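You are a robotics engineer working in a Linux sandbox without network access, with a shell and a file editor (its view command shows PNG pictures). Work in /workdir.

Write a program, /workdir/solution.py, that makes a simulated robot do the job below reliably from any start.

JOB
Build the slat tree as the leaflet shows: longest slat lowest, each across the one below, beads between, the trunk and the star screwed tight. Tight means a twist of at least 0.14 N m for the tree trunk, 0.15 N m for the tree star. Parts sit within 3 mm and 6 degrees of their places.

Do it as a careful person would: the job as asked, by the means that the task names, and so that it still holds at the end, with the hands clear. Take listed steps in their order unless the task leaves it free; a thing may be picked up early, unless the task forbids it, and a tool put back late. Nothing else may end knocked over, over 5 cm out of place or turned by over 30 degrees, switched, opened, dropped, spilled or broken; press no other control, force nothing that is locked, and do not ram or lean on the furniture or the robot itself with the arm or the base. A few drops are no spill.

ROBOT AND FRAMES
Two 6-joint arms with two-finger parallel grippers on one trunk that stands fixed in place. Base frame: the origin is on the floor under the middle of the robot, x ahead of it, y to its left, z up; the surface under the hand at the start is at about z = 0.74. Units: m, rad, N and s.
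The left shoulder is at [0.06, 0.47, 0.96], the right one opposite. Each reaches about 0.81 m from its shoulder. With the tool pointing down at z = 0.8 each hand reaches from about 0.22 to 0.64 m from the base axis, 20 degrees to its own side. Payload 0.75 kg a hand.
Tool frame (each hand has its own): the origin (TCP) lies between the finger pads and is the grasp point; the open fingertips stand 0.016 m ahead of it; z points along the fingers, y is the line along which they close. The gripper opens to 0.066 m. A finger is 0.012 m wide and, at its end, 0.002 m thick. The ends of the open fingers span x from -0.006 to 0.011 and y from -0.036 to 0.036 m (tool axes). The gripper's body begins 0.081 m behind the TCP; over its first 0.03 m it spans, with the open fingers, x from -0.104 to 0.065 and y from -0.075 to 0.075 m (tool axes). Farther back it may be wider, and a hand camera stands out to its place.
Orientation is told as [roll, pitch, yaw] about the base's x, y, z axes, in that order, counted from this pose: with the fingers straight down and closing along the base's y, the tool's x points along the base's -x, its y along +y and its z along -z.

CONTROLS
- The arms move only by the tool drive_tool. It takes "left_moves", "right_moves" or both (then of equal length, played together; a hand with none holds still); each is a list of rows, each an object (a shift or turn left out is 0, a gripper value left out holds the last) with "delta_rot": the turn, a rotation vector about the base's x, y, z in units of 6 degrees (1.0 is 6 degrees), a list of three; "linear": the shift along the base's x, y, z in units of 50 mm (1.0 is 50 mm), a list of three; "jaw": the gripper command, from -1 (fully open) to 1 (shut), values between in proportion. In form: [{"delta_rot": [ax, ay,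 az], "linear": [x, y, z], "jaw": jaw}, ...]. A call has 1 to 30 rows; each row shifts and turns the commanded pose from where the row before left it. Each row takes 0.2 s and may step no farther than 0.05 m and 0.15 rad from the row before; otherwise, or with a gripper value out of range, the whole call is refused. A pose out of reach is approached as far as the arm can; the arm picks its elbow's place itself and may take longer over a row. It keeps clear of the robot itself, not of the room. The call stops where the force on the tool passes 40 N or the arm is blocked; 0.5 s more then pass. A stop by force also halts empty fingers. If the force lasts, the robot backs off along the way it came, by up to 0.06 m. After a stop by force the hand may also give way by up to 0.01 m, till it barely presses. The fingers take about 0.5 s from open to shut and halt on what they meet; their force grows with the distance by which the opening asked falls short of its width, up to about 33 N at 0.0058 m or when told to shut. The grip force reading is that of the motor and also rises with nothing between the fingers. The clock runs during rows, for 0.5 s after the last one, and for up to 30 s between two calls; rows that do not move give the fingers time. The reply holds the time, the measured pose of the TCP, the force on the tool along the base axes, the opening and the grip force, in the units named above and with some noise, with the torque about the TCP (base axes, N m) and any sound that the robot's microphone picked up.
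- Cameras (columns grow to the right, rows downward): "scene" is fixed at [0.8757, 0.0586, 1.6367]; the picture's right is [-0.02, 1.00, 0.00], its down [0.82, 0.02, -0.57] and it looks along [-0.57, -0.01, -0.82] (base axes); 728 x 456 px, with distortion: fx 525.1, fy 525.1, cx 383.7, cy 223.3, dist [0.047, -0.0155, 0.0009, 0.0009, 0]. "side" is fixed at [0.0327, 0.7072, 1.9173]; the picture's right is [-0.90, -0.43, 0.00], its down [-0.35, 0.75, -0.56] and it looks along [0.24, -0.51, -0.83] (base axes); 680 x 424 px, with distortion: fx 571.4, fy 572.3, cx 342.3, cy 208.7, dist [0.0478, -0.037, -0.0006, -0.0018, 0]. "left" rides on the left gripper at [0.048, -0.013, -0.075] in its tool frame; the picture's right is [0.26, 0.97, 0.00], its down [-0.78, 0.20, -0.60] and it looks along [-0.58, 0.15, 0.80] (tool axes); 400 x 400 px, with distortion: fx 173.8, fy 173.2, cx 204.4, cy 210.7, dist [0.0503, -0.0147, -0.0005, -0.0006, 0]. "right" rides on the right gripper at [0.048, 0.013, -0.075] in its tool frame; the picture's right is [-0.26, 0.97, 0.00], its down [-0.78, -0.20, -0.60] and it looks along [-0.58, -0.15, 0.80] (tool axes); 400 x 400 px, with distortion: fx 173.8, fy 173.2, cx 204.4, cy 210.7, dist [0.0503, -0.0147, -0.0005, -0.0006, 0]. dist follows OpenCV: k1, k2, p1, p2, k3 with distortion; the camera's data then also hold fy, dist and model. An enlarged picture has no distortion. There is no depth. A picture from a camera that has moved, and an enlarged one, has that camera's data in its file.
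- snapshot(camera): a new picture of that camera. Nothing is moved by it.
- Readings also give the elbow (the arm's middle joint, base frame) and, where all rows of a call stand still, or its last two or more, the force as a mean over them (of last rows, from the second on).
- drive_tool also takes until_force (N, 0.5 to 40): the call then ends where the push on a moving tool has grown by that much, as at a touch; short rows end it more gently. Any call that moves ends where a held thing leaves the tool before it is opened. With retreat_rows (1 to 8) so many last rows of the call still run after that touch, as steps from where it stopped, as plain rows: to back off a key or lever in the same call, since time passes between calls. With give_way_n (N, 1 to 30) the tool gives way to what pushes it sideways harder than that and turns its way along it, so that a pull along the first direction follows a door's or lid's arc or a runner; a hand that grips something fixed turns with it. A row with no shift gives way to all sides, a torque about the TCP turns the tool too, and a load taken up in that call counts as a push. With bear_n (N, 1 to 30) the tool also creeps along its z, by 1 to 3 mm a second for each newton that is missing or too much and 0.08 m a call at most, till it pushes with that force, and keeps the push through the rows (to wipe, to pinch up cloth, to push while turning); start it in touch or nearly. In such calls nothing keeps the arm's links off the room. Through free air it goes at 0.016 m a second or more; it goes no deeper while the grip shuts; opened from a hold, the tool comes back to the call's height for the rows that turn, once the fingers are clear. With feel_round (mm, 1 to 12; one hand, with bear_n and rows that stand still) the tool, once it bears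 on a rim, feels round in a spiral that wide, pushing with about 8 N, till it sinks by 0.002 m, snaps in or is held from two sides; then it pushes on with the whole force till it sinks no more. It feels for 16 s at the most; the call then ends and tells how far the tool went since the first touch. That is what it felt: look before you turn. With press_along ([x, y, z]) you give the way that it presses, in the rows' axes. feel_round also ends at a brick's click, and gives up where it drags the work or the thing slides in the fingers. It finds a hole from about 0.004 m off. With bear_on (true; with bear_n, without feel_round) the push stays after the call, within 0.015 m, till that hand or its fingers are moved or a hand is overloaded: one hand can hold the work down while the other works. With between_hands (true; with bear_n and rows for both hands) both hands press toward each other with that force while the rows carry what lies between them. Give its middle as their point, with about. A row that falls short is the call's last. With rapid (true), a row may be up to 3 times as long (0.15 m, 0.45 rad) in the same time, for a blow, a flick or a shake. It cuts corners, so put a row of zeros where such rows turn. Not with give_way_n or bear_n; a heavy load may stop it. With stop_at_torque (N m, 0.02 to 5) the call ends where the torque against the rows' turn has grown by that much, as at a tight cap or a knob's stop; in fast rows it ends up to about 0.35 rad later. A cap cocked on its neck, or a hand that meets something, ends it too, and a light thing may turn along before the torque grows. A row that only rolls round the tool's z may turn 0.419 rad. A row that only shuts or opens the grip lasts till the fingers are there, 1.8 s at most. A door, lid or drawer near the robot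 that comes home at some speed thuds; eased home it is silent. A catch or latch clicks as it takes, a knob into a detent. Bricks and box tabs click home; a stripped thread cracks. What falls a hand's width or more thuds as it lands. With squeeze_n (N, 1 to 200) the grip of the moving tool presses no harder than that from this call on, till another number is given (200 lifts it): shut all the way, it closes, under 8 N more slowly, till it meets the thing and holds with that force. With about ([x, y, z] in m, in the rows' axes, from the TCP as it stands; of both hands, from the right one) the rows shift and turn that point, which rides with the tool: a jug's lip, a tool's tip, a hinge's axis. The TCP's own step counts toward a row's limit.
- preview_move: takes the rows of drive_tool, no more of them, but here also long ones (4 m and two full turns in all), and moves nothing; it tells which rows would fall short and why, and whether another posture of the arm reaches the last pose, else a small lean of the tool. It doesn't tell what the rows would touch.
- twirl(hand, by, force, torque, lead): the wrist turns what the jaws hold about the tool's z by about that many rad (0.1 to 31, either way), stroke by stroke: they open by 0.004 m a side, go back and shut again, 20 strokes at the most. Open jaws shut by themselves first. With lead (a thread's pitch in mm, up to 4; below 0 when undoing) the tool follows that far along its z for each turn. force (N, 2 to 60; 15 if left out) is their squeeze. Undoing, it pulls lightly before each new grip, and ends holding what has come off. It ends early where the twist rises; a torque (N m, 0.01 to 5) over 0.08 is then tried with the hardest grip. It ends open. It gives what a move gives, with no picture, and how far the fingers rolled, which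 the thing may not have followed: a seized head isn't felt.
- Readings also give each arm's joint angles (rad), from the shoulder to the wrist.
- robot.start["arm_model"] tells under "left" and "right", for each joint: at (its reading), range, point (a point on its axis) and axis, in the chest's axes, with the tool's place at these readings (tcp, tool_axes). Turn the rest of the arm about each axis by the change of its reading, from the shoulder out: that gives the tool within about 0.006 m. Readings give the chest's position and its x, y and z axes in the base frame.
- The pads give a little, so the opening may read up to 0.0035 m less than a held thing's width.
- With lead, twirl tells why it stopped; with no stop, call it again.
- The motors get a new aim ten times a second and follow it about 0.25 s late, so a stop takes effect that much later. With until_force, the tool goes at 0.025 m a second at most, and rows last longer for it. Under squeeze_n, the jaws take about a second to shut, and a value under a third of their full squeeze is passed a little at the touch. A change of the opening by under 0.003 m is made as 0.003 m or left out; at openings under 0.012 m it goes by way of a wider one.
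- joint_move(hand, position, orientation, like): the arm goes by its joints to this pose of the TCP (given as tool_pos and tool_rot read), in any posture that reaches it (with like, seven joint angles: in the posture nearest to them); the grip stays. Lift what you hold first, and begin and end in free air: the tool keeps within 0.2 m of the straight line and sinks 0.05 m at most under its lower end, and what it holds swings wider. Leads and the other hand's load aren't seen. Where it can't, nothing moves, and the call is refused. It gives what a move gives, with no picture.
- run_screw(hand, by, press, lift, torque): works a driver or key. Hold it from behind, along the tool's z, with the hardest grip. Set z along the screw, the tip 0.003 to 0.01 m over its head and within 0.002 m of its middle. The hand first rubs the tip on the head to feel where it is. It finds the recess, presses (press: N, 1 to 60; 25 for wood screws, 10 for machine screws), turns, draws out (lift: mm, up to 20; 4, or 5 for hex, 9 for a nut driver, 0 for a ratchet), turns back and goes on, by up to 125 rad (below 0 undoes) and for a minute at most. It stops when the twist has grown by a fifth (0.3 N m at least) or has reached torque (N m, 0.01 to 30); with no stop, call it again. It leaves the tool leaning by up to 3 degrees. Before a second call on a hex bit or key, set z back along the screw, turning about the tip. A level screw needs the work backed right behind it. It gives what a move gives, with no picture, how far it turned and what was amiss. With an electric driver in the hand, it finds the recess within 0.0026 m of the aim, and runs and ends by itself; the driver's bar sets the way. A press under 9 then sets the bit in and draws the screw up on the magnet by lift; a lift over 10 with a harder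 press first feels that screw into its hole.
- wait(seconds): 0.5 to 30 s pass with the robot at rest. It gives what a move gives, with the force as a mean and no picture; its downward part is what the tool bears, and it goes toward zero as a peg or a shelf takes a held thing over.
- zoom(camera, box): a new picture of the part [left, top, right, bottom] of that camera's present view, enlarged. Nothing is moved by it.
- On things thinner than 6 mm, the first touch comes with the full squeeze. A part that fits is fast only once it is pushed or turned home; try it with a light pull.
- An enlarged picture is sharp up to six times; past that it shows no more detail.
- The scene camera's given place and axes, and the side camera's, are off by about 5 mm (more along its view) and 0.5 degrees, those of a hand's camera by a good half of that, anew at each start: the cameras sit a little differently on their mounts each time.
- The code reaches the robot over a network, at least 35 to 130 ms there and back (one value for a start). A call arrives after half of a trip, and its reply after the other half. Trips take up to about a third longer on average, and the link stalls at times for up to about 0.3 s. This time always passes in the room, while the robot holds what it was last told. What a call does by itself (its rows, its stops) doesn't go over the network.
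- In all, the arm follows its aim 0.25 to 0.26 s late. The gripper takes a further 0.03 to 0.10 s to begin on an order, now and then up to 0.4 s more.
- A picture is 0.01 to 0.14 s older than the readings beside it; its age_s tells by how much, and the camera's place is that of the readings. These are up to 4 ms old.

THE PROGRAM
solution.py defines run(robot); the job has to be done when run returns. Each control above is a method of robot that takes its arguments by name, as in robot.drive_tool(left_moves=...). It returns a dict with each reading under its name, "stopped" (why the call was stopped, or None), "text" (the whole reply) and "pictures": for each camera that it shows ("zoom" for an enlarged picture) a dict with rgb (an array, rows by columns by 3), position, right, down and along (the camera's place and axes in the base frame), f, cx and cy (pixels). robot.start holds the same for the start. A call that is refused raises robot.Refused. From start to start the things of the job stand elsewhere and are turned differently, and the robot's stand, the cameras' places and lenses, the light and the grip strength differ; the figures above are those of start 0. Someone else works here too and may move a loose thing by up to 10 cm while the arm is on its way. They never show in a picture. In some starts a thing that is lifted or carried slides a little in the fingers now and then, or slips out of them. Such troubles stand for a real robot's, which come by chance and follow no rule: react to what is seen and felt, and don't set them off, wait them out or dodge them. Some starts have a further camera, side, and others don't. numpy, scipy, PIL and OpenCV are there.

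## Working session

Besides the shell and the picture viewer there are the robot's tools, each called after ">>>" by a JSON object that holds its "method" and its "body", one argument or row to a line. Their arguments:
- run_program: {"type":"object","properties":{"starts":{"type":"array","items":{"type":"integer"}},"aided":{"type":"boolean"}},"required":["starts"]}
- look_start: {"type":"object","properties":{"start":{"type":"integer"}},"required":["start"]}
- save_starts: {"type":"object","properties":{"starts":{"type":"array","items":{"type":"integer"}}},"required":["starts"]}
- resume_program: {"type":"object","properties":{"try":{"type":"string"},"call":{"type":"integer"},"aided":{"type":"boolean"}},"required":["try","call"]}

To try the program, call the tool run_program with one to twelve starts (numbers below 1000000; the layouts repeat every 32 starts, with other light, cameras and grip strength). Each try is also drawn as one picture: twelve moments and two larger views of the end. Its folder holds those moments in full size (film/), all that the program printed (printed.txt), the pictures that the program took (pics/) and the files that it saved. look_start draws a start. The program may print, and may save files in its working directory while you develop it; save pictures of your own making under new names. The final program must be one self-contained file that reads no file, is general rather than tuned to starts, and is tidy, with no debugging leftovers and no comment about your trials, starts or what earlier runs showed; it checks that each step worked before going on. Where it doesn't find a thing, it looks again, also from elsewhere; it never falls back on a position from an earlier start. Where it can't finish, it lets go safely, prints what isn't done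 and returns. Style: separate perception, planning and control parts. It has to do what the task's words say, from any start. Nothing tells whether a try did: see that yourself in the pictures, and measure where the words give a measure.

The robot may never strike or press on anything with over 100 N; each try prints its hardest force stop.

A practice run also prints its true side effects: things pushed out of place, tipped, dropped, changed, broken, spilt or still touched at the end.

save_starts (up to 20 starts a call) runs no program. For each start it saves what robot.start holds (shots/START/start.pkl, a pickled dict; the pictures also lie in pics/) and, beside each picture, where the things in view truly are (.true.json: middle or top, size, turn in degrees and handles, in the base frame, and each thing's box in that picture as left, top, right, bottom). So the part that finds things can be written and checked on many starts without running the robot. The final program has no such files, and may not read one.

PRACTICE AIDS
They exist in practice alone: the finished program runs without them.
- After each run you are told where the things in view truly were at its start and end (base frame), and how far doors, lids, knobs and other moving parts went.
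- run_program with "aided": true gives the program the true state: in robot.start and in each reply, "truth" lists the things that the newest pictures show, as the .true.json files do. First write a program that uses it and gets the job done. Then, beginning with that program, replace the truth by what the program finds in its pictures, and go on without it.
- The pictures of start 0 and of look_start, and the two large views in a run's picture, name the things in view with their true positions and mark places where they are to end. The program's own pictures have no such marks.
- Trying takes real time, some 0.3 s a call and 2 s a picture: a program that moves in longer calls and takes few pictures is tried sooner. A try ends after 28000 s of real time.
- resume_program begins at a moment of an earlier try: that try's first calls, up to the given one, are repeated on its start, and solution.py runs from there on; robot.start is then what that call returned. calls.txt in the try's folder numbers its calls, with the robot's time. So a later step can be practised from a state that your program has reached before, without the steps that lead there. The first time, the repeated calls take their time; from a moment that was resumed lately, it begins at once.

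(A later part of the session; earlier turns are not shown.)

```bash
cd /workdir; cat src/42_plan.py
```

```text
# ======================================================================================
# Planning, 2: grasps, stances and places
# ======================================================================================

HOVER = 35 * MM
PRESS_GAP, PRESSING_TIPS = 14 * MM, (8 * MM, 0, FINGERTIP)
ANY_YAW = np.arange(24) * 15 * DEG
LEANS = np.array([0, 15, -15, 25, -25, 35, -35, 43, 50]) * DEG
# The hand's opening, the part's width in it, and the heights of the fingertips and of the part's top.
HOLDS = {'slat': (42 * MM, SLAT_WIDTH, 2 * MM, SLAT_HEIGHT),
         'bead': (38 * MM, 2 * BEAD_RADIUS, 2 * MM, BEAD_HEIGHT),
         'base': (30 * MM, 7.7 * MM, BASE_HEIGHT + 2 * MM, STUD_TOP),
         'trunk': (30 * MM, 2 * ROD_RADIUS, TRUNK_HEIGHT - 46 * MM, TRUNK_HEIGHT),
         'star': (42 * MM, STAR_THICKNESS, 29 * MM, STAR_HEIGHT)}
# Out at the end of the reach a flat part may be taken askew (turn, roll): the fingers set it straight.
SKEWS = {'slat': [(s * a, t * b) for a, b in ((0, 7), (0, 11), (0, 15), (10, 0), (10, 7), (14, 11)) for s in (-1, 1) for t in (-1, 1)],
         'star': [(s * a, t * b) for a, b in ((14, 0), (28, 0), (28, 6), (36, 8)) for s in (-1, 1) for t in (-1, 1)]}
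# Where on its axis a lying part is pinched, and its width there.
GIRDLES = {'bead': (BEAD_HEIGHT / 2, 2 * BEAD_RADIUS), 'trunk': (100 * MM, 2 * ROD_RADIUS), 'star': (47.6 * MM, 53 * MM)}
BACK_TO_TCP = frame((0, 0, -PAD))


def pinch_rise(lean):
    """How far the pinch lies above the lowest corner of the fingertips."""
    return (FINGERTIP - PAD) * np.cos(lean) + 7 * MM * abs(np.sin(lean))


class Grasp:
    """A hand's pose at an upright part, and the part's pose in the hand once that is shut."""

    def __init__(self, hand, thing, yaw, lean, offset=0.0, skew=0.0, roll=0.0):
        self.hand, self.thing, self.style, self.roll = hand, thing, (hand.name, lean, offset), roll
        self.opening, self.width, tips, top = HOLDS[thing.kind]
        self.hover = top - tips + HOVER
        if roll and thing.kind == 'slat':       # the upper fingertip must still reach down the slat's side
            self.opening, tips = self.width + 10 * MM + 40 * MM * abs(skew), 0.7 * MM
        pinch = np.array([offset, 0, tips + pinch_rise(lean)])
        self.grip = inverse(frame(pinch, tool_axes(0, lean)) @ BACK_TO_TCP)
        self.local = frame(turn_z(yaw) @ pinch + UP * self.opening / 2 * abs(np.sin(roll)),
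                           turn_z(skew) @ turn_x(roll) @ tool_axes(yaw, lean)) @ BACK_TO_TCP
        self.cost = 0.5 * abs(lean) + 12 * abs(offset) + 3 * abs(skew) + 6 * abs(roll)

    def pose(self, rise=0.0):
        return shifted(self.thing.pose() @ self.local, rise * UP)

    def approach(self):
        return [self.pose(rise) for rise in np.linspace(self.hover, 0, 2 + int(self.hover / (25 * MM)))]


class SideGrasp(Grasp):
    """A grasp of a lying part. The fingers lean toward its underside, which for a bead may be either end."""

    def __init__(self, hand, thing, lean, flipped):
        self.hand, self.thing, self.style, self.roll, self.cost = hand, thing, (hand.name, lean, 0.0), 0.0, 0.0
        height, self.width = GIRDLES[thing.kind]
        self.opening, self.hover = min(self.width + 20 * MM, FULL_GAP), 55 * MM
        pose = thing.pose() @ (frame((0, 0, BEAD_HEIGHT), turn_x(np.pi)) if flipped else np.eye(4))
        pinch, yaw = carry(pose, (0, 0, height)), np.arctan2(-pose[1, 2], -pose[0, 2])
        pinch[2] = max(pinch[2], TABLE_Z + 1.5 * MM + pinch_rise(lean))
        tool = frame(pinch, tool_axes(yaw + np.pi * (lean < 0), lean)) @ BACK_TO_TCP
        self.local, self.grip = inverse(thing.pose()) @ tool, inverse(tool) @ pose


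class Rake(Grasp):
    """A corner of the shut fingertips in the hole of a part that lies too near the deck, leaning away from that."""

    WAY = np.array([75 * MM, 0, 0])

    def __init__(self, hand, thing, turned, lean):
        self.hand, self.thing, self.style, self.cost = hand, thing, (hand.name, lean, 0.0), abs(turned) + abs(abs(lean) - 43 * DEG)
        self.opening, self.hover = 0.0, 45 * MM
        axes, half = tool_axes(turned + np.pi * (lean > 0), lean), HOLDS[thing.kind][3] / 2
        top = thing.above(half) + (BEAD_RADIUS if thing.lying() else half) * UP
        self.local = inverse(thing.pose()) @ frame(top - axes @ (np.sign(lean) * 6 * MM, 0, FINGERTIP), axes)

    def pose(self, rise=0.0):
        return shifted(super().pose(rise), (0.8 * rise, 0, 0))


class Target:
    """Where a load has to come down: on a point, with one of some headings, and how deep from there."""

    def __init__(self, point, yaws=ANY_YAW, depth=0.0, spared=(), upright=False, screwed=False, tilt=np.eye(3)):
        self.point, self.yaws, self.depth, self.spared, self.tilt = point, yaws, depth, spared, tilt
        self.upright, self.screwed = upright, screwed      # to be held from above; to be turned clockwise then
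        self.offset = np.zeros(3)

    def pose(self, yaw, rise=0.0):
        return frame(self.point() + self.offset + rise * UP, turn_z(yaw) @ self.tilt)

    def sunk(self, load):
        return self.point()[2] - load.place()[2]


def press_pose(base, yaw, lean):
    """Both fingertips on the base's top, near the rim."""
    axes = tool_axes(yaw, lean)
    return frame(base.above(BASE_HEIGHT) - 38 * MM * level(yaw) - axes @ PRESSING_TIPS, axes)


def press_approach(base, yaw, lean):
    pose = press_pose(base, yaw, lean)
    return [shifted(pose, MM * (up * UP - back * level(yaw))) for up, back in ((35, 55), (14, 10), (7, 2), (2, 0))]


def collar_pose(base, yaw, lean, back=0.0):
    return frame(base.above(BASE_HEIGHT + 20 * MM), tool_axes(yaw, lean)) @ frame((0, 0, -back))


class Planner:
    def __init__(self, scene):
        self.scene, self.hands = scene, scene.world.hands
        self.work_spot, self.parkings = None, {}
        self.tried = Counter()      # things and their styles of grasp, so that a repeat may differ

    def lowering(self, hand, thing, grip, target, start=None):
        """The cost, the heading and the depth of the best way down to a target with a load."""
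        if target.upright and slant(grip) > 8 * DEG:
            return np.inf, None, None
        space = Space(self.scene, Body(hand, HOLDS[thing.kind][1], thing, grip), target.spared)
        rises = np.r_[HOVER, HOVER / 2, -np.linspace(0, target.depth, int(np.ceil(target.depth / (10 * MM))) + 1)]
        options, best = [], (np.inf, None, None)
        for yaw in target.yaws:
            q = hand.joints_for(target.pose(yaw, HOVER) @ inverse(grip))
            if start is not None and target.screwed and slant(grip) < 8 * DEG:
                options.append((strain(q), abs(q[5] + 2.4), yaw))
            else:
                options.append((strain(q), 0 if start is None else 0.4 * np.abs(q - start)[3:].max(), yaw))
        for least, detour, yaw in sorted(options, key=lambda option: option[0] + option[1]):
            if least + detour >= best[0]:
                break
            costs = space.costs([target.pose(yaw, rise) @ inverse(grip) for rise in rises])
            if len(costs) >= min(len(rises), 6):
                depth = -rises[len(costs) - 1]
                cost = max(costs[:3]) + detour + 15 * max(0.0, target.depth - depth - 45 * MM)
                best = min(best, (cost, yaw, depth), key=lambda option: option[0])
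        return best

    def grasps(self, thing, hands):
        if thing.lying():
            return [SideGrasp(hand, thing, lean, flipped) for hand in hands for lean in np.r_[LEANS, -DEG, 56 * DEG]
                    for flipped in {False, thing.kind == 'bead'}]
        flat = thing.kind in SKEWS
        offsets = [d for d in np.array([0, 20, -20, 38, -38]) * MM if abs(d) <= max(0, thing.length / 2 - 35 * MM)]
        skews = np.array([(0, 0)] + sorted(set(SKEWS.get(thing.kind, [])))) * DEG
        return [Grasp(hand, thing, yaw, lean, offset, *skew) for hand in hands for lean in LEANS
                for yaw in ((0, np.pi) if flat else ANY_YAW) for offset in offsets for skew in skews]

    def best_grasp(self, options, use=lambda grasp: 0.0, spared=(), rivals=None):
        """The cheapest of some grasps, counting the cost of what is to be done with it; or None."""
        ranked = sorted(((grasp.cost + strain(grasp.hand.joints_for(grasp.pose())), grasp) for grasp in options),
                        key=lambda option: option[0])
        best, best_cost, uses, spaces = None, np.inf, {}, {}
        for least, grasp in ranked:
            if least >= best_cost:
                break
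            if least + uses.get(grasp.style, 0) >= best_cost:
                continue
            key = grasp.hand, grasp.opening
            if key not in spaces:
                spaces[key] = Space(self.scene, Body(*key), (grasp.thing, *spared), rivals)
            cost = grasp.cost + spaces[key].cost(grasp.approach())
            if cost < best_cost:
                if grasp.style not in uses:
                    uses[grasp.style] = use(grasp)
                if cost + uses[grasp.style] < best_cost:
                    best, best_cost = grasp, cost + uses[grasp.style]
        return best

    def grasp_for(self, thing, target, hands):
        """A grasp that serves the target, else one by which the part can be laid where another does."""
        options = self.grasps(thing, [hand for hand in self.hands if not hand.load()])
        for grasp in options:
            grasp.cost += 0.3 * self.tried[thing, grasp.style]
        direct = target and self.best_grasp([grasp for grasp in options if grasp.hand in hands],
                                            lambda grasp: self.lowering(grasp.hand, thing, grasp.grip, target)[0])
        return direct or self.best_grasp(
            options, lambda grasp: 0 if self.resting_place(grasp.hand, thing, grasp.grip, target, hands) else np.inf)

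    def squaring(self, slat, angle, tree):
        """A grasp of a threaded slat that turns it about the trunk by an angle as the fingers shut."""
        options = [Grasp(hand, slat, yaw, lean, offset) for hand in self.hands for yaw in (0, np.pi) for lean in LEANS
                   for offset in np.array([0, 15, -15, 28, -28, 42, -42, 56, -56]) * MM if abs(offset) < slat.length / 2 - 16 * MM]
        top = max(part.above(HOLDS[part.kind][3])[2] for part in tree)
        for grasp in options:
            grasp.local = frame(axes=turn_z(angle)) @ grasp.local
            grasp.hover = max(grasp.hover, top - slat.place()[2] + 20 * MM)
        return self.best_grasp(options, spared=[thing for thing in tree if thing.place()[2] < slat.place()[2]])

    def raking(self, thing):
        options = [Rake(hand, thing, turned * DEG, lean * DEG) for hand in self.hands if not hand.load()
                   for turned in (0, 12, -12) for lean in (30, 37, 43, 50, -30, -37, -43, -50)]
        return self.best_grasp(options, lambda rake: Space(self.scene, Body(rake.hand, rake.opening), [thing]).cost(
            [shifted(rake.pose(), share * Rake.WAY) for share in (0.5, 1)]))

    def free_places(self, thing):
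        """Poses on the table, amid the kit's other parts and clear of them, of the work and of strange things."""
        marks, own = self.scene.marks(), balls_of(thing.kind, thing.length)
        low, high = np.maximum(marks.min(0), (0.27, -1)), marks.max(0)
        others = np.vstack([other.balls() for other in self.scene.world.things if other is not thing]
                           + [np.r_[self.work_spot, TABLE_Z, 0.085], self.scene.clutter])
        for x in np.arange(low[0], high[0], 0.02):
            for y in np.arange(low[1], high[1], 0.02):
                for yaw in ANY_YAW[::2]:
                    balls = carry_balls(resting((x, y), yaw), own)
                    places = balls[:, :2]
                    if (cdist(places, others[:, :2]) - balls[:, 3:] - others[:, 3]).min() < 18 * MM:
                        continue
                    if (places >= low).all() and (places <= high).all() and (places[:, 0] < far_side(marks, places[:, 1])).all():
                        yield resting((x, y), yaw)

    def resting_place(self, hand, thing, grip, target=None, hands=()):
        """A target on the table for a load, from where a grasp serves the true target; or None.

        A bead that is held from the side may be set on its rim, from where it tips upright.
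        """
        seconds = [Grasp(other, thing, 0, lean) for other in hands for lean in LEANS] if target else []
        seconds = [(grasp.cost + self.lowering(grasp.hand, thing, grasp.grip, target)[0], grasp) for grasp in seconds]
        seconds = sorted((option for option in seconds if option[0] < np.inf), key=lambda option: option[0])[:3]
        steepest = 56 * DEG if grip[0, 2] < 0 else 35 * DEG
        tipping = np.clip(slant(grip) - steepest + 10 * DEG, 0, 35 * DEG) if thing.kind == 'bead' and slant(grip) > steepest else 0
        tilt, options = turn(tipping * unit(np.cross(UP, grip[2, :3]))), []
        for pose in self.free_places(thing):
            cost = strain(hand.joints_for(pose @ frame(axes=tilt) @ inverse(grip))) + 2 * norm(pose[:2, 3] - thing.place()[:2])
            cost += 10 * max(0.0, 0.16 - norm(pose[:2, 3] - self.work_spot))
            if cost < np.inf and not target:
                options.append((cost, pose, None, None))
            for use, grasp in seconds if cost < np.inf else []:
                for yaw in (0, np.pi) if thing.kind in SKEWS else ANY_YAW[::3]:
                    again = pose @ frame(axes=turn_z(yaw)) @ grasp.local
                    options.append((cost + use + strain(grasp.hand.joints_for(again)), pose, grasp, again))
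        for cost, pose, grasp, again in sorted(options, key=lambda option: option[0])[:300]:
            place = Target((pose[:3, 3] + 9 * MM * np.sin(tipping) * UP).copy, [heading(pose)], tilt=tilt)
            if cost < np.inf and self.lowering(hand, thing, grip, place)[0] < np.inf and (
                    grasp is None or Space(self.scene, Body(grasp.hand, grasp.opening), [thing]).cost(
                        [shifted(again, grasp.hover * UP), again]) < 1.5):
                return place
        return None

    def choose_work_spot(self, base):
        """Where both hands reach the tree's top, on the table and with room around it."""
        left, right = self.hands
        others = [(thing, thing.balls()) for thing in self.scene.world.things if thing is not base]
        front = max(0.32, self.scene.marks()[:, 0].min() + 0.018)

        def cost(spot):
            point = np.r_[spot, TABLE_Z]
            total = 200 * max(0, right.distance(point) - 0.515) + 8 * max(0, left.distance(point) - 0.57)
            total += 20 * max(0, 0.47 - right.distance(point)) + 6 * max(0, 0.34 - spot[0])
            for thing, balls in others:
                room = (np.linalg.norm(balls[:, :2] - spot, axis=1) - balls[:, 3]).min() - BASE_RADIUS
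                if thing.kind in ('bead', 'slat'):
                    total += 0.6 * (room < 12 * MM) + 5 * np.clip(50 * MM - room, 0, 40 * MM)
                else:
                    total += 30 * max(0, (30 if thing.kind == 'holder' else 75) * MM - room)
            return total + 0.3 * (norm(spot - base.place()[:2]) > 1 * MM)

        spots = [np.array([x, y]) for x in front + np.arange(0, 0.09, 0.01) for y in np.arange(-0.14, 0.05, 0.01)]
        self.work_spot = min(spots + [base.place()[:2]], key=cost)

    def tree_balls(self):
        """The room that the tree will take."""
        foot = np.r_[self.work_spot, TABLE_Z]
        return np.vstack([carry_balls(frame(foot), balls_of('base', 0)), np.c_[foot + rings([(0.07, 0.075)], 14), np.full(14, 0.022)],
                          [np.r_[foot + z * UP, radius] for z, radius in ((0.11, 0.06), (0.15, 0.045), (0.19, 0.03))]])

    def in_the_way(self):
        """The beads and slats that lie where the base is to stand, or that the tree would bar from the hands."""
        def barred(thing):
            balls = thing.balls()
            room = (np.linalg.norm(balls[:, :2] - self.work_spot, axis=1) - balls[:, 3]).min() - BASE_RADIUS
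            return room < 10 * MM or (room < 0.12 and not self.best_grasp(self.grasps(thing, self.hands), rivals=self.tree_balls()))

        return [thing for thing in self.scene.world.things if thing.kind in ('bead', 'slat') and thing.parent is None and barred(thing)]

    def presses(self, hand, base):
        """Costs, headings and leans with which a hand can hold the base down, the best first."""
        space, azimuth = Space(self.scene, Body(hand, PRESS_GAP), [base]), hand.azimuth(base.place())
        options = [(space.cost(press_approach(base, azimuth + turned, lean)) + 4 * lean + abs(turned), azimuth + turned, lean)
                   for turned in np.arange(-48, 49, 4) * DEG for lean in (56 * DEG, 61 * DEG)]
        return sorted(option for option in options if option[0] < np.inf)

    def first_heading(self, hand, base, slat, tip):
        """A heading of the lowest slat that lets a hand thread both ways and later reach the base between them."""
        grips = [inverse(Grasp(hand, slat, yaw, lean).local) for lean in LEANS for yaw in (0, np.pi)]

        def threading(yaw):
            return min([4] + [strain(hand.joints_for(frame(tip + HOVER * UP, turn_z(yaw)) @ inverse(grip))) for grip in grips])

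        options = [(cost + 8 * abs(off) + threading(yaw + off + 45 * DEG) + threading(yaw + off - 45 * DEG), yaw + off)
                   for cost, yaw, _ in self.presses(hand, base) for off in (-3 * DEG, 0, 3 * DEG)]
        return min(options, default=(0, hand.azimuth(tip)))[1] + 45 * DEG

    def collar_stroke(self, hand, base, trunk, rivals):
        """Heading, lean and sweep of a clockwise stroke on the trunk's collar, or None."""
        space = Space(self.scene, Body(hand, 42 * MM), [base, trunk], rivals)
        best = np.inf, None
        for lean in np.array([56, 52, -48]) * DEG:
            for sweep in np.array([36, 24]) * DEG:
                for yaw in hand.azimuth(base.place()) + np.arange(-40, 100, 8) * DEG + (lean < 0) * np.pi:
                    poses = [collar_pose(base, yaw, lean, back) for back in (0.07, 0.035, 0)]
                    poses += [collar_pose(base, yaw - share * sweep, lean) for share in (0.33, 0.67, 1)]
                    poses += [collar_pose(base, yaw - sweep, lean, back) for back in (0.035, 0.07)]
                    cost = space.cost(poses) - 2 * sweep + 0.5 * (lean < 0)
                    if cost < best[0]:
                        best = cost, (yaw, lean, sweep)
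        return best[1]

    def parking(self, hand):
        """A pose high over the table's edge that hides little from the fixed cameras."""
        table = np.stack(np.meshgrid(np.arange(0.22, 0.62, 0.03), np.arange(-0.3, 0.34, 0.03), [TABLE_Z]), -1).reshape(-1, 3)

        def hiding(pose):
            balls, total = Body(hand, FULL_GAP).balls(hand.joints_for(pose)), 0.0
            for name in self.scene.fixed:
                gaps, along = ray_gaps(self.scene.cameras[name].given[:3, 3], table, balls[:, :3])
                total += ((gaps < balls[:, 3] + 10 * MM) & (along < 1)).any(1).mean() * (1 if name == 'scene' else 0.3)
            return total

        if hand not in self.parkings:
            places = np.array([(0.22, 0.27, 1.03), (0.17, 0.2, 1.03), (0.3, 0.3, 1.12), (0.36, 0.45, 1.02)]) * (1, hand.side, 1)
            poses = [frame(place, tool_axes(hand.azimuth(place), 0)) for place in places]
            self.parkings[hand] = poses[np.argmin([hiding(pose) + 0.03 * (k > 0) for k, pose in enumerate(poses)])]
        return self.parkings[hand]

    def standby(self, hand, point, rivals):
        """A pose that faces the point and keeps well clear of the other arm's balls."""
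        space = Space(self.scene, Body.of(hand) if hand.load() else Body(hand, FULL_GAP), rivals=rivals, travelling=True)
        for distance in (0.24, 0.29, 0.35):
            for turned in np.array([25, 45, 5]) * DEG:
                yaw = hand.azimuth(point) - hand.side * turned
                pose = frame(np.r_[point[:2], 0.96] - distance * level(yaw), tool_axes(yaw, 12 * DEG))
                q = hand.joints_for(pose)
                if strain(q) < np.inf and space.gaps(q).min() > 30 * MM:
                    return pose
        return self.parking(hand)

    def is_free(self, hand, pose):
        q = hand.joints_for(pose)
        return strain(q) < np.inf and Space.for_travel(self.scene, hand).gaps(q).min() > 12 * MM

    def viewpoints(self, hand):
        """Poses that show the table from many sides and so tell the arm's errors apart."""
        return [frame((x, y * hand.side, z), tool_axes(-yaw * hand.side * DEG, 0)) for x, y, z, yaw in (
            (0.33, 0.25, 1.0, -50), (0.36, 0.3, 0.93, 0), (0.35, 0.13, 0.98, 50), (0.3, 0.1, 0.9, 115))]
```

```bash
cd /workdir; cat src/60_job.py
```

```text
# ======================================================================================
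# The job
# ======================================================================================

LAYERS = [layer for length in SLAT_LENGTHS for layer in (('slat', length), ('bead', 0))][:-1]
TOP = len(LAYERS) - 1
PATIENCE = 7                # setbacks in one step
STAR_DRAG = 1 * DEG         # the star turns the top slat clockwise as it comes tight


class Job:
    """Takes whichever step is next by the state of the tree, so that a setback only means looking again."""

    def __init__(self, robot):
        self.robot, self.world = robot, Filter()
        self.hands = self.world.hands = [Hand(robot, self.world, name) for name in ('left', 'right')]
        self.left, self.right = self.hands
        self.scene = Scene(robot, self.world)
        self.planner = Planner(self.scene)
        self.skills = Skills(self.scene, self.planner)
        self.base = self.stance = None
        self.finished = set()       # parts that are placed or tight, and checks that are passed
        self.setbacks, self.squarings, self.troubled = Counter(), Counter(), False

    def run(self):
        while self.steps_left() and self.setbacks[self.steps_left()[0][0]] < PATIENCE:
            name, step = self.steps_left()[0]
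            if self.troubled or self.table_changed():
                step = partial(self.recover, self.setbacks[name])
            self.troubled = not self.attempt(name, step)
        any(self.attempt('clear the hands', self.clear_hands) for _ in range(3))
        left = [name for name, _ in self.steps_left()]
        print('Not done: ' + '; '.join(left) if left else 'The tree is built.')

    def attempt(self, name, step):
        try:
            step()
            return True
        except Exception as trouble:
            print(f'To {name}: {trouble}')
            self.setbacks[name] += 1
            return False

    def table_changed(self):
        """Whether a thing on the table seems to be gone, and the hands are free to look into that."""
        return not any(hand.way_out for hand in self.hands) and any(thing.absences > 2 for thing in self.world.things if not thing.parent)

    def recover(self, setbacks):
        """Backs out, takes a load aside or, if that didn't help, lays it down, and looks again."""
        for hand in self.hands:
            hand.leave()
        for hand in self.hands:
            if hand.load():
                self.put_aside(hand, keep=setbacks % 3 != 2 and hand.load().credit > 0)
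        self.look_again()

    # The state of the tree

    def riders(self, thing, *kinds):
        return [rider for rider in self.world.things if thing and rider.parent is thing and rider.kind in kinds]

    @property
    def trunk(self):
        return next(iter(self.riders(self.base, 'trunk')), None)

    @property
    def stack(self):
        return sorted(self.riders(self.trunk, 'slat', 'bead'), key=lambda part: part.local[2, 3])

    @property
    def star(self):
        return next(iter(self.riders(self.trunk, 'star')), None)

    def tip(self):
        return self.trunk.above(TRUNK_HEIGHT)

    def seat(self):
        """The height on the trunk at which the next part comes to rest."""
        return self.stack[-1].local[2, 3] + HOLDS[self.stack[-1].kind][3] if self.stack else COLLAR_HEIGHT

    def slat_yaw(self, k):
        """Halfway between square to the slat below and square to the lowest, so that errors don't add up."""
        ideal = heading(self.stack[0].pose()) + k // 2 * np.pi / 2
        lead = STAR_DRAG if k == TOP and self.star not in self.finished else 0
        return ideal + lead + wrap(heading(self.stack[k - 2].pose()) + np.pi / 2 - ideal, np.pi) / 2

    def askew(self, k):
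        return wrap(self.slat_yaw(k) - heading(self.stack[k].pose()), np.pi)

    def needs_squaring(self, k, extra=0.0):
        """The top slat gets the least leeway, as the star will turn it a little. Each try at a slat adds some."""
        leeway = ((1.4 if k == TOP else 2.2) + 0.5 * self.squarings[k]) * DEG + extra
        return not any(hand.load() for hand in self.hands) and self.squarings[k] < 7 and abs(self.askew(k)) > leeway

    def steps_left(self):
        stack, done = self.stack, self.finished
        steps = [('look round', 'survey' in done, self.survey),
                 ('set the base within reach', self.base in done and self.base in self.world.things, self.place_base),
                 ('put the trunk on the base', self.trunk, self.set_trunk),
                 ('screw the trunk tight', self.trunk in done, self.screw_trunk)]
        for k, (kind, _) in enumerate(LAYERS):
            steps.append((f'thread {kind} {k // 2 + 1}', k < len(stack), self.add_layer))
            if kind == 'slat' and k:
                across = self.star or (k < len(stack) and not self.needs_squaring(k))
                steps.append((f'set slat {k // 2 + 1} across', across, partial(self.square, k)))
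        steps += [('check the slats', 'slats' in done or self.setbacks['check the slats'] > 2, self.check_slats),
                  ('put the star on', self.star, self.set_star),
                  ('screw the star tight', self.star in done, self.screw_star), ('check the tree', 'tree' in done, self.check_tree)]
        return [(name, step) for name, is_done, step in steps if not is_done]

    # Looking

    def park(self):
        for hand in self.hands:
            hand.leave()
        for hand in self.hands:
            if not hand.load():
                self.skills.travel(hand, self.planner.parking(hand))

    def look_from_afar(self):
        views = {name: self.scene.snapshot(name) for name in self.scene.fixed}
        for view in views.values():
            self.scene.take_stock(view)
        for point in ((0.38, -0.17), (0.38, 0.17), (0.55, -0.1), (0.55, 0.2)):
            view = self.scene.close_up('scene', np.r_[point, TABLE_Z], 0.19)
            if view:
                self.scene.take_stock(view)
        self.scene.note_clutter(views['scene'])

    def look_round(self, enough=lambda: False):
        """Each empty hand in turn shows its camera the table from several sides, till enough is found."""
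        for hand in self.hands:
            if not hand.load() and not enough():
                self.park()
                hand.grip(FULL_GAP)
                for pose in self.planner.viewpoints(hand):
                    if not enough() and self.planner.is_free(hand, pose):
                        self.skills.travel(hand, pose)
                        self.scene.take_stock(self.scene.snapshot(hand.name))
                self.park()

    def survey(self):
        for name in self.scene.fixed:
            self.scene.take_stock(View(self.scene.cameras[name], self.robot.start['pictures'][name]))
        self.park()
        self.look_from_afar()
        self.scene.release()
        self.look_round()
        self.finished.add('survey')

    def locate_tree(self):
        """Makes sure of the place and heading of what has been built so far."""
        base = self.base
        self.world.loosen(base, spread(1, 3))
        views = [view for view in (self.scene.close_up(name, base.above(0.1), 0.19) for name in self.scene.fixed) if view]
        if self.scene.measure(views, base)[base] < 1:
            any(self.scene.relocate(view, base, 0.12) for view in views)
        if self.scene.trace_slats(views, base)[base] < 1 and self.trunk in self.finished:
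            raise Setback('the tree is not to be seen')
        self.planner.work_spot = base.place()[:2]

    def inspect_top(self):
        """A loose trunk or star may have come off its pin, and a part that was lost may have gone over it."""
        for part in (self.star, self.trunk):
            if part and part not in self.finished:
                if self.scene.watch(self.scene.cameras, part.above(HOLDS[part.kind][3] / 2), 0.6 * HOLDS[part.kind][3], part)[part] < 0:
                    self.world.forget(part)
        if not self.trunk:
            kind, length, pin, height = 'trunk', 0, self.base, STUD_TOP - 8 * MM
        elif len(self.stack) < len(LAYERS):
            kind, length, pin, height = *LAYERS[len(self.stack)], self.trunk, self.seat()
        else:
            kind, length, pin, height = 'star', 0, self.trunk, TRUNK_HEIGHT - 9 * MM
        if not self.star and not any(hand.load() for hand in self.hands) and pin in self.finished:
            options = [(frame((0, 0, height), turn_z(yaw)), ON_PIN, length) for yaw in (ANY_YAW[:12] if kind in SKEWS else [0])]
            views = [self.scene.close_up(name, pin.above(height + HOLDS[kind][3] / 2), 0.11) for name in self.scene.cameras]
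            part = next(filter(None, (self.scene.adopt(view, kind, options, pin) for view in views if view)), None)
            if part and sum(self.scene.measure([view])[part] for view in views) < 1:      # from above, a lower slat can feign it
                self.world.forget(part)

    def look_again(self):
        self.park()
        if self.trunk:
            self.locate_tree()
        if self.base in self.world.things:
            self.inspect_top()
        self.look_from_afar()
        for thing in self.world.things:
            thing.absences = 0

    def find(self, kind, length=0):
        """The part of a kind that a hand holds, else the one that lies nearest to the work."""
        def candidates():
            held = [hand.load() for hand in self.hands if hand.load() and hand.load().kind == kind]
            loose = [thing for thing in self.scene.loose(kind, length) if thing.credit > 0]
            spot = self.planner.work_spot
            return held or sorted(loose, key=lambda thing: (
                len(thing.witnesses) < 2, self.planner.tried[thing], norm(thing.place()[:2] - spot) if kind == 'bead' else 0))

        self.look_round(candidates)
        if not candidates():
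            raise Setback(f'no {kind} is to be seen')
        return candidates()[0]

    # Fetching

    def fetch(self, thing, target, hands):
        """Ends with the thing in a hand that can bring it to the target, if need be by way of the table."""
        for _ in range(3):
            if thing.parent is None:
                grasp = self.planner.grasp_for(thing, target, hands)
                self.planner.tried.update([thing, grasp and (thing, grasp.style)])
                if grasp is None:
                    self.draw_out(thing)
                    raise Setback(f'the {thing.kind} was out of reach')
                self.skills.make_way(Body(grasp.hand, grasp.opening), grasp.approach(), np.r_[self.planner.work_spot, TABLE_Z])
                self.skills.pick(grasp)
            hand = next(hand for hand in self.hands if hand.load() is thing)
            if not target or (hand in hands and self.planner.lowering(hand, thing, thing.local, target)[0] < np.inf):
                return hand
            self.put_aside(hand, target, hands)
        raise Setback(f'no grasp of the {thing.kind} serves')

    def draw_out(self, thing):
        """Rakes a slat or a bead away from the deck, once the parts in its way are laid aside."""
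        if thing.kind not in ('slat', 'bead') or thing.place()[0] > 0.25 or thing.credit < 2:
            return
        way = np.vstack([thing.balls() + np.r_[share * Rake.WAY, 0] for share in np.linspace(0, 1.2, 5)])
        self.scene.clutter = np.vstack([self.scene.clutter, way])
        for other in self.scene.all('slat') + self.scene.all('bead'):
            if other.parent is None and other.place()[0] > thing.place()[0] and clearances(other.balls(), way).min() < 5 * MM:
                self.put_aside(self.fetch(other, None, self.hands))
        rake = self.planner.raking(thing)
        if rake:
            self.skills.make_way(Body(rake.hand, rake.opening), rake.approach(), np.r_[self.planner.work_spot, TABLE_Z])
            self.skills.draw(rake)

    def put_aside(self, hand, target=None, hands=(), keep=False):
        load = hand.load()
        place = self.planner.resting_place(hand, load, load.local, target, hands)
        if place is None and not keep:
            raise Setback(f'there is no place to lay the {load.kind} down')
        if place:
            (self.skills.carry_over if keep else self.skills.set_down)(hand, place)

    def hold_base(self, hand, stance=None):
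        """Has a hand press on the base, in a given stance or in the best one."""
        if hand.way_out and stance in (None, self.stance):
            return self.skills.check_hold(hand, self.base)
        hand.leave()
        stances = [stance] if stance else [(hand, *option[1:]) for option in self.planner.presses(hand, self.base)]
        if not stances:
            raise Setback('there is no room to hold the base')
        self.stance = stances[0]
        self.skills.hold_down(hand, self.base, *self.stance[1:])

    # The leaflet's steps

    def place_base(self):
        base = self.find('base')
        if base.parent is None:
            self.planner.choose_work_spot(base)
        for thing in self.planner.in_the_way():
            if base.parent:
                self.put_aside(self.fetch(base, None, self.hands))
            self.put_aside(self.fetch(thing, None, self.hands))
        spot = np.r_[self.planner.work_spot, TABLE_Z]
        if base.parent or norm(base.place() - spot) > 3 * MM:
            target = Target(spot.copy)
            self.skills.set_down(self.fetch(base, target, self.hands), target)
        self.base = base
        self.finished.add(base)

    def collar_plan(self):
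        """A stance in which one hand holds the base, and the other hand's stroke on the collar."""
        stances = [(hand, *option[1:]) for hand in self.hands for option in self.planner.presses(hand, self.base)[:16:2]]
        for hand, yaw, lean in [self.stance] + stances:
            rivals = Body(hand, PRESS_GAP).balls(hand.joints_for(press_pose(self.base, yaw, lean)))
            stroke = self.planner.collar_stroke(hand.other(), self.base, self.trunk, rivals)
            if stroke:
                return (hand, yaw, lean), stroke
        raise Setback("there is no room to reach the trunk's collar")

    def mount(self, part, pin, height):
        self.world.reset(part, frame((0, 0, height), turn_z(heading(part.pose()) - heading(pin.pose()))), pin, ON_PIN * (1, 1, 1, 1, 1, 0.3))

    def set_on(self, part, pin, height):
        """Lets a threaded part down on its pin. Held from above, it gets a first turn and stays in the fingers."""
        target = Target(lambda: pin.above(height), spared=self.world.family(self.base), upright=part.kind == 'star', screwed=True)
        hand = self.fetch(part, target, [self.right])
        if pin is self.base:
            self.hold_base(self.left)
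            self.skills.check_load(hand)
        self.skills.thread(hand, target, pin, 2.5 * MM)
        self.hold_base(self.left)
        from_above = slant(part.local) < 8 * DEG
        self.mount(part, pin, height - min(target.sunk(part), 7 * MM))      # any more is a slide in the fingers
        hand.way_out = [shifted(hand.pose(), 55 * MM * UP)]
        if not from_above:
            hand.leave()
        elif part.kind == 'trunk':
            self.skills.spin(hand, 2.5)
        else:
            self.skills.stroke(hand, part, 2.5)

    def take_hold(self, grasp, period):
        """Has the fingers shut on a part that is to be turned, with the wrist wound back."""
        self.hold_base(self.left)
        if grasp.hand.way_out:
            grasp.hand.opening = grasp.opening
            self.skills.regrip(grasp, self.base, period)
            self.skills.check_hold(self.left, self.base)
        else:
            self.skills.approach(grasp)
            if not grasp.hand.holds(grasp.width):
                raise Setback(f'the fingers missed the {grasp.thing.kind}')

    def set_trunk(self):
        self.set_on(self.find('trunk'), self.base, STUD_TOP)

    def screw_trunk(self):
        trunk, hand = self.trunk, self.right
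        grasp = Grasp(hand, trunk, hand.azimuth(trunk.place()) + 2.5 - heading(trunk.pose()), 0)
        resisted = False
        for _ in range(10):
            self.world.loosen(trunk, spread(0.1, 0, 1))
            self.scene.watch([self.left.name], trunk.above(COLLAR_HEIGHT / 2), 40 * MM, self.base)
            if trunk.local[2, 3] < BASE_HEIGHT + (5 if resisted else 0.7) * MM:
                break
            self.take_hold(grasp, 5.1)
            grasp.opening, resisted = 18 * MM, self.skills.spin(hand, 2.55)
        hand.leave()
        stance, stroke = self.collar_plan()
        holder = stance[0]
        holder.other().leave()
        self.hold_base(holder, stance)
        twists = [0.0]
        while twists[-1] < 0.27 and min(twists[-3:]) < 0.19:        # the arm's own friction reads as up to 0.18 N m
            if len(twists) > 5:
                raise Setback('the trunk is not tight yet')
            twists.append(self.skills.wrench(holder.other(), self.base, *stroke))
        self.finished.add(trunk)
        holder.leave()

    def add_layer(self):
        k, seat = len(self.stack), self.seat()
        part = self.find(*LAYERS[k])
        if k == 0:
            yaws = self.planner.first_heading(self.left, self.base, part, self.tip()) + ANY_YAW[::6]
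        else:
            yaws = self.slat_yaw(k) + ANY_YAW[::12] if part.kind == 'slat' else ANY_YAW
        target = Target(self.tip, yaws, TRUNK_HEIGHT - seat, self.world.family(self.base))
        hand = self.fetch(part, target, self.hands)
        self.skills.thread(hand, target, self.trunk, 5 * MM)
        self.mount(part, self.trunk, seat)
        try:
            hand.leave()
            self.world.loosen(self.base, spread(0.7))
            self.scene.watch([hand.other().name], part.place(), max(0.6 * part.length, 40 * MM), part)
            self.skills.sight(hand, part, part.place, 0)
        except Setback:
            self.world.forget(part)
            raise

    def square(self, k):
        """Sets a slat across the one below by shutting the fingers on it. What lies on it may turn along."""
        slat = self.stack[k]
        self.measure_slats()
        if not self.needs_squaring(k):
            return
        self.squarings[k] += 1 if abs(self.askew(k)) < 12 * DEG else 0.25
        grasp = self.planner.squaring(slat, np.clip(self.askew(k), -10 * DEG, 10 * DEG), self.world.family(self.base))
        if grasp:
            self.skills.make_way(Body(grasp.hand, grasp.opening), grasp.approach(), self.tip())
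            self.skills.approach(grasp)
            if grasp.hand.holds(grasp.width):
                turned = frame(axes=turn_z(wrap(heading(grasp.hand.pose()) - heading(slat.pose()), np.pi)))
                for part in self.stack[k:]:
                    part.local = part.local @ turned
            grasp.hand.leave()
            self.measure_slats()

    def measure_slats(self):
        self.world.loosen(self.base, spread(0.7))
        for slat in self.stack[::2]:
            self.world.loosen(slat, spread(0.2, 3))
        return self.scene.trace_slats(self.scene.close_ups(self.scene.cameras, self.trunk.above(0.1), 0.13), self.base)

    def check_slats(self):
        verdicts = self.measure_slats()
        if any(verdicts[slat] < 0 for slat in self.stack[::2]):
            raise Setback('not all slats are to be seen in their places')
        self.finished.add('slats')

    def set_star(self):
        self.set_on(self.find('star'), self.trunk, TRUNK_HEIGHT)

    def screw_star(self):
        """Half a turn at a time. If the top slat is jolted askew, the star is left along it, so that the fingers can get by."""
        star, slat, hand = self.star, self.stack[TOP], self.right
        for _ in range(24):
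            grasp = min((Grasp(hand, star, yaw, 0) for yaw in (0, np.pi)), key=lambda grasp: abs(hand.joints_for(grasp.pose())[5] + 1.2))
            grasp.opening, grasp.hover = FULL_GAP, 52 * MM
            self.world.loosen(slat, spread(0.1, 1.5))
            self.take_hold(grasp, np.pi)
            jolted = self.needs_squaring(TOP, 1.5 * DEG)
            way = (heading(star.pose()) - heading(slat.pose())) % np.pi if jolted else np.inf
            if self.skills.stroke(hand, star, min(2.4, hand.arm.read[5] + way)):
                self.finished.add(star)
                return
            if jolted:
                self.park()
                self.square(TOP)
        raise Setback('the star does not come tight')

    def check_tree(self):
        self.park()
        self.locate_tree()
        self.check_slats()
        if any(abs(self.askew(k)) > 6 * DEG for k in range(2, len(LAYERS), 2)):
            raise Setback('a slat is not square to the others')
        self.finished.add('tree')

    def clear_hands(self):
        for hand in self.hands:
            hand.leave()
            if hand.load():
                self.put_aside(hand)
        self.park()


def run(robot):
    Job(robot).run()
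```

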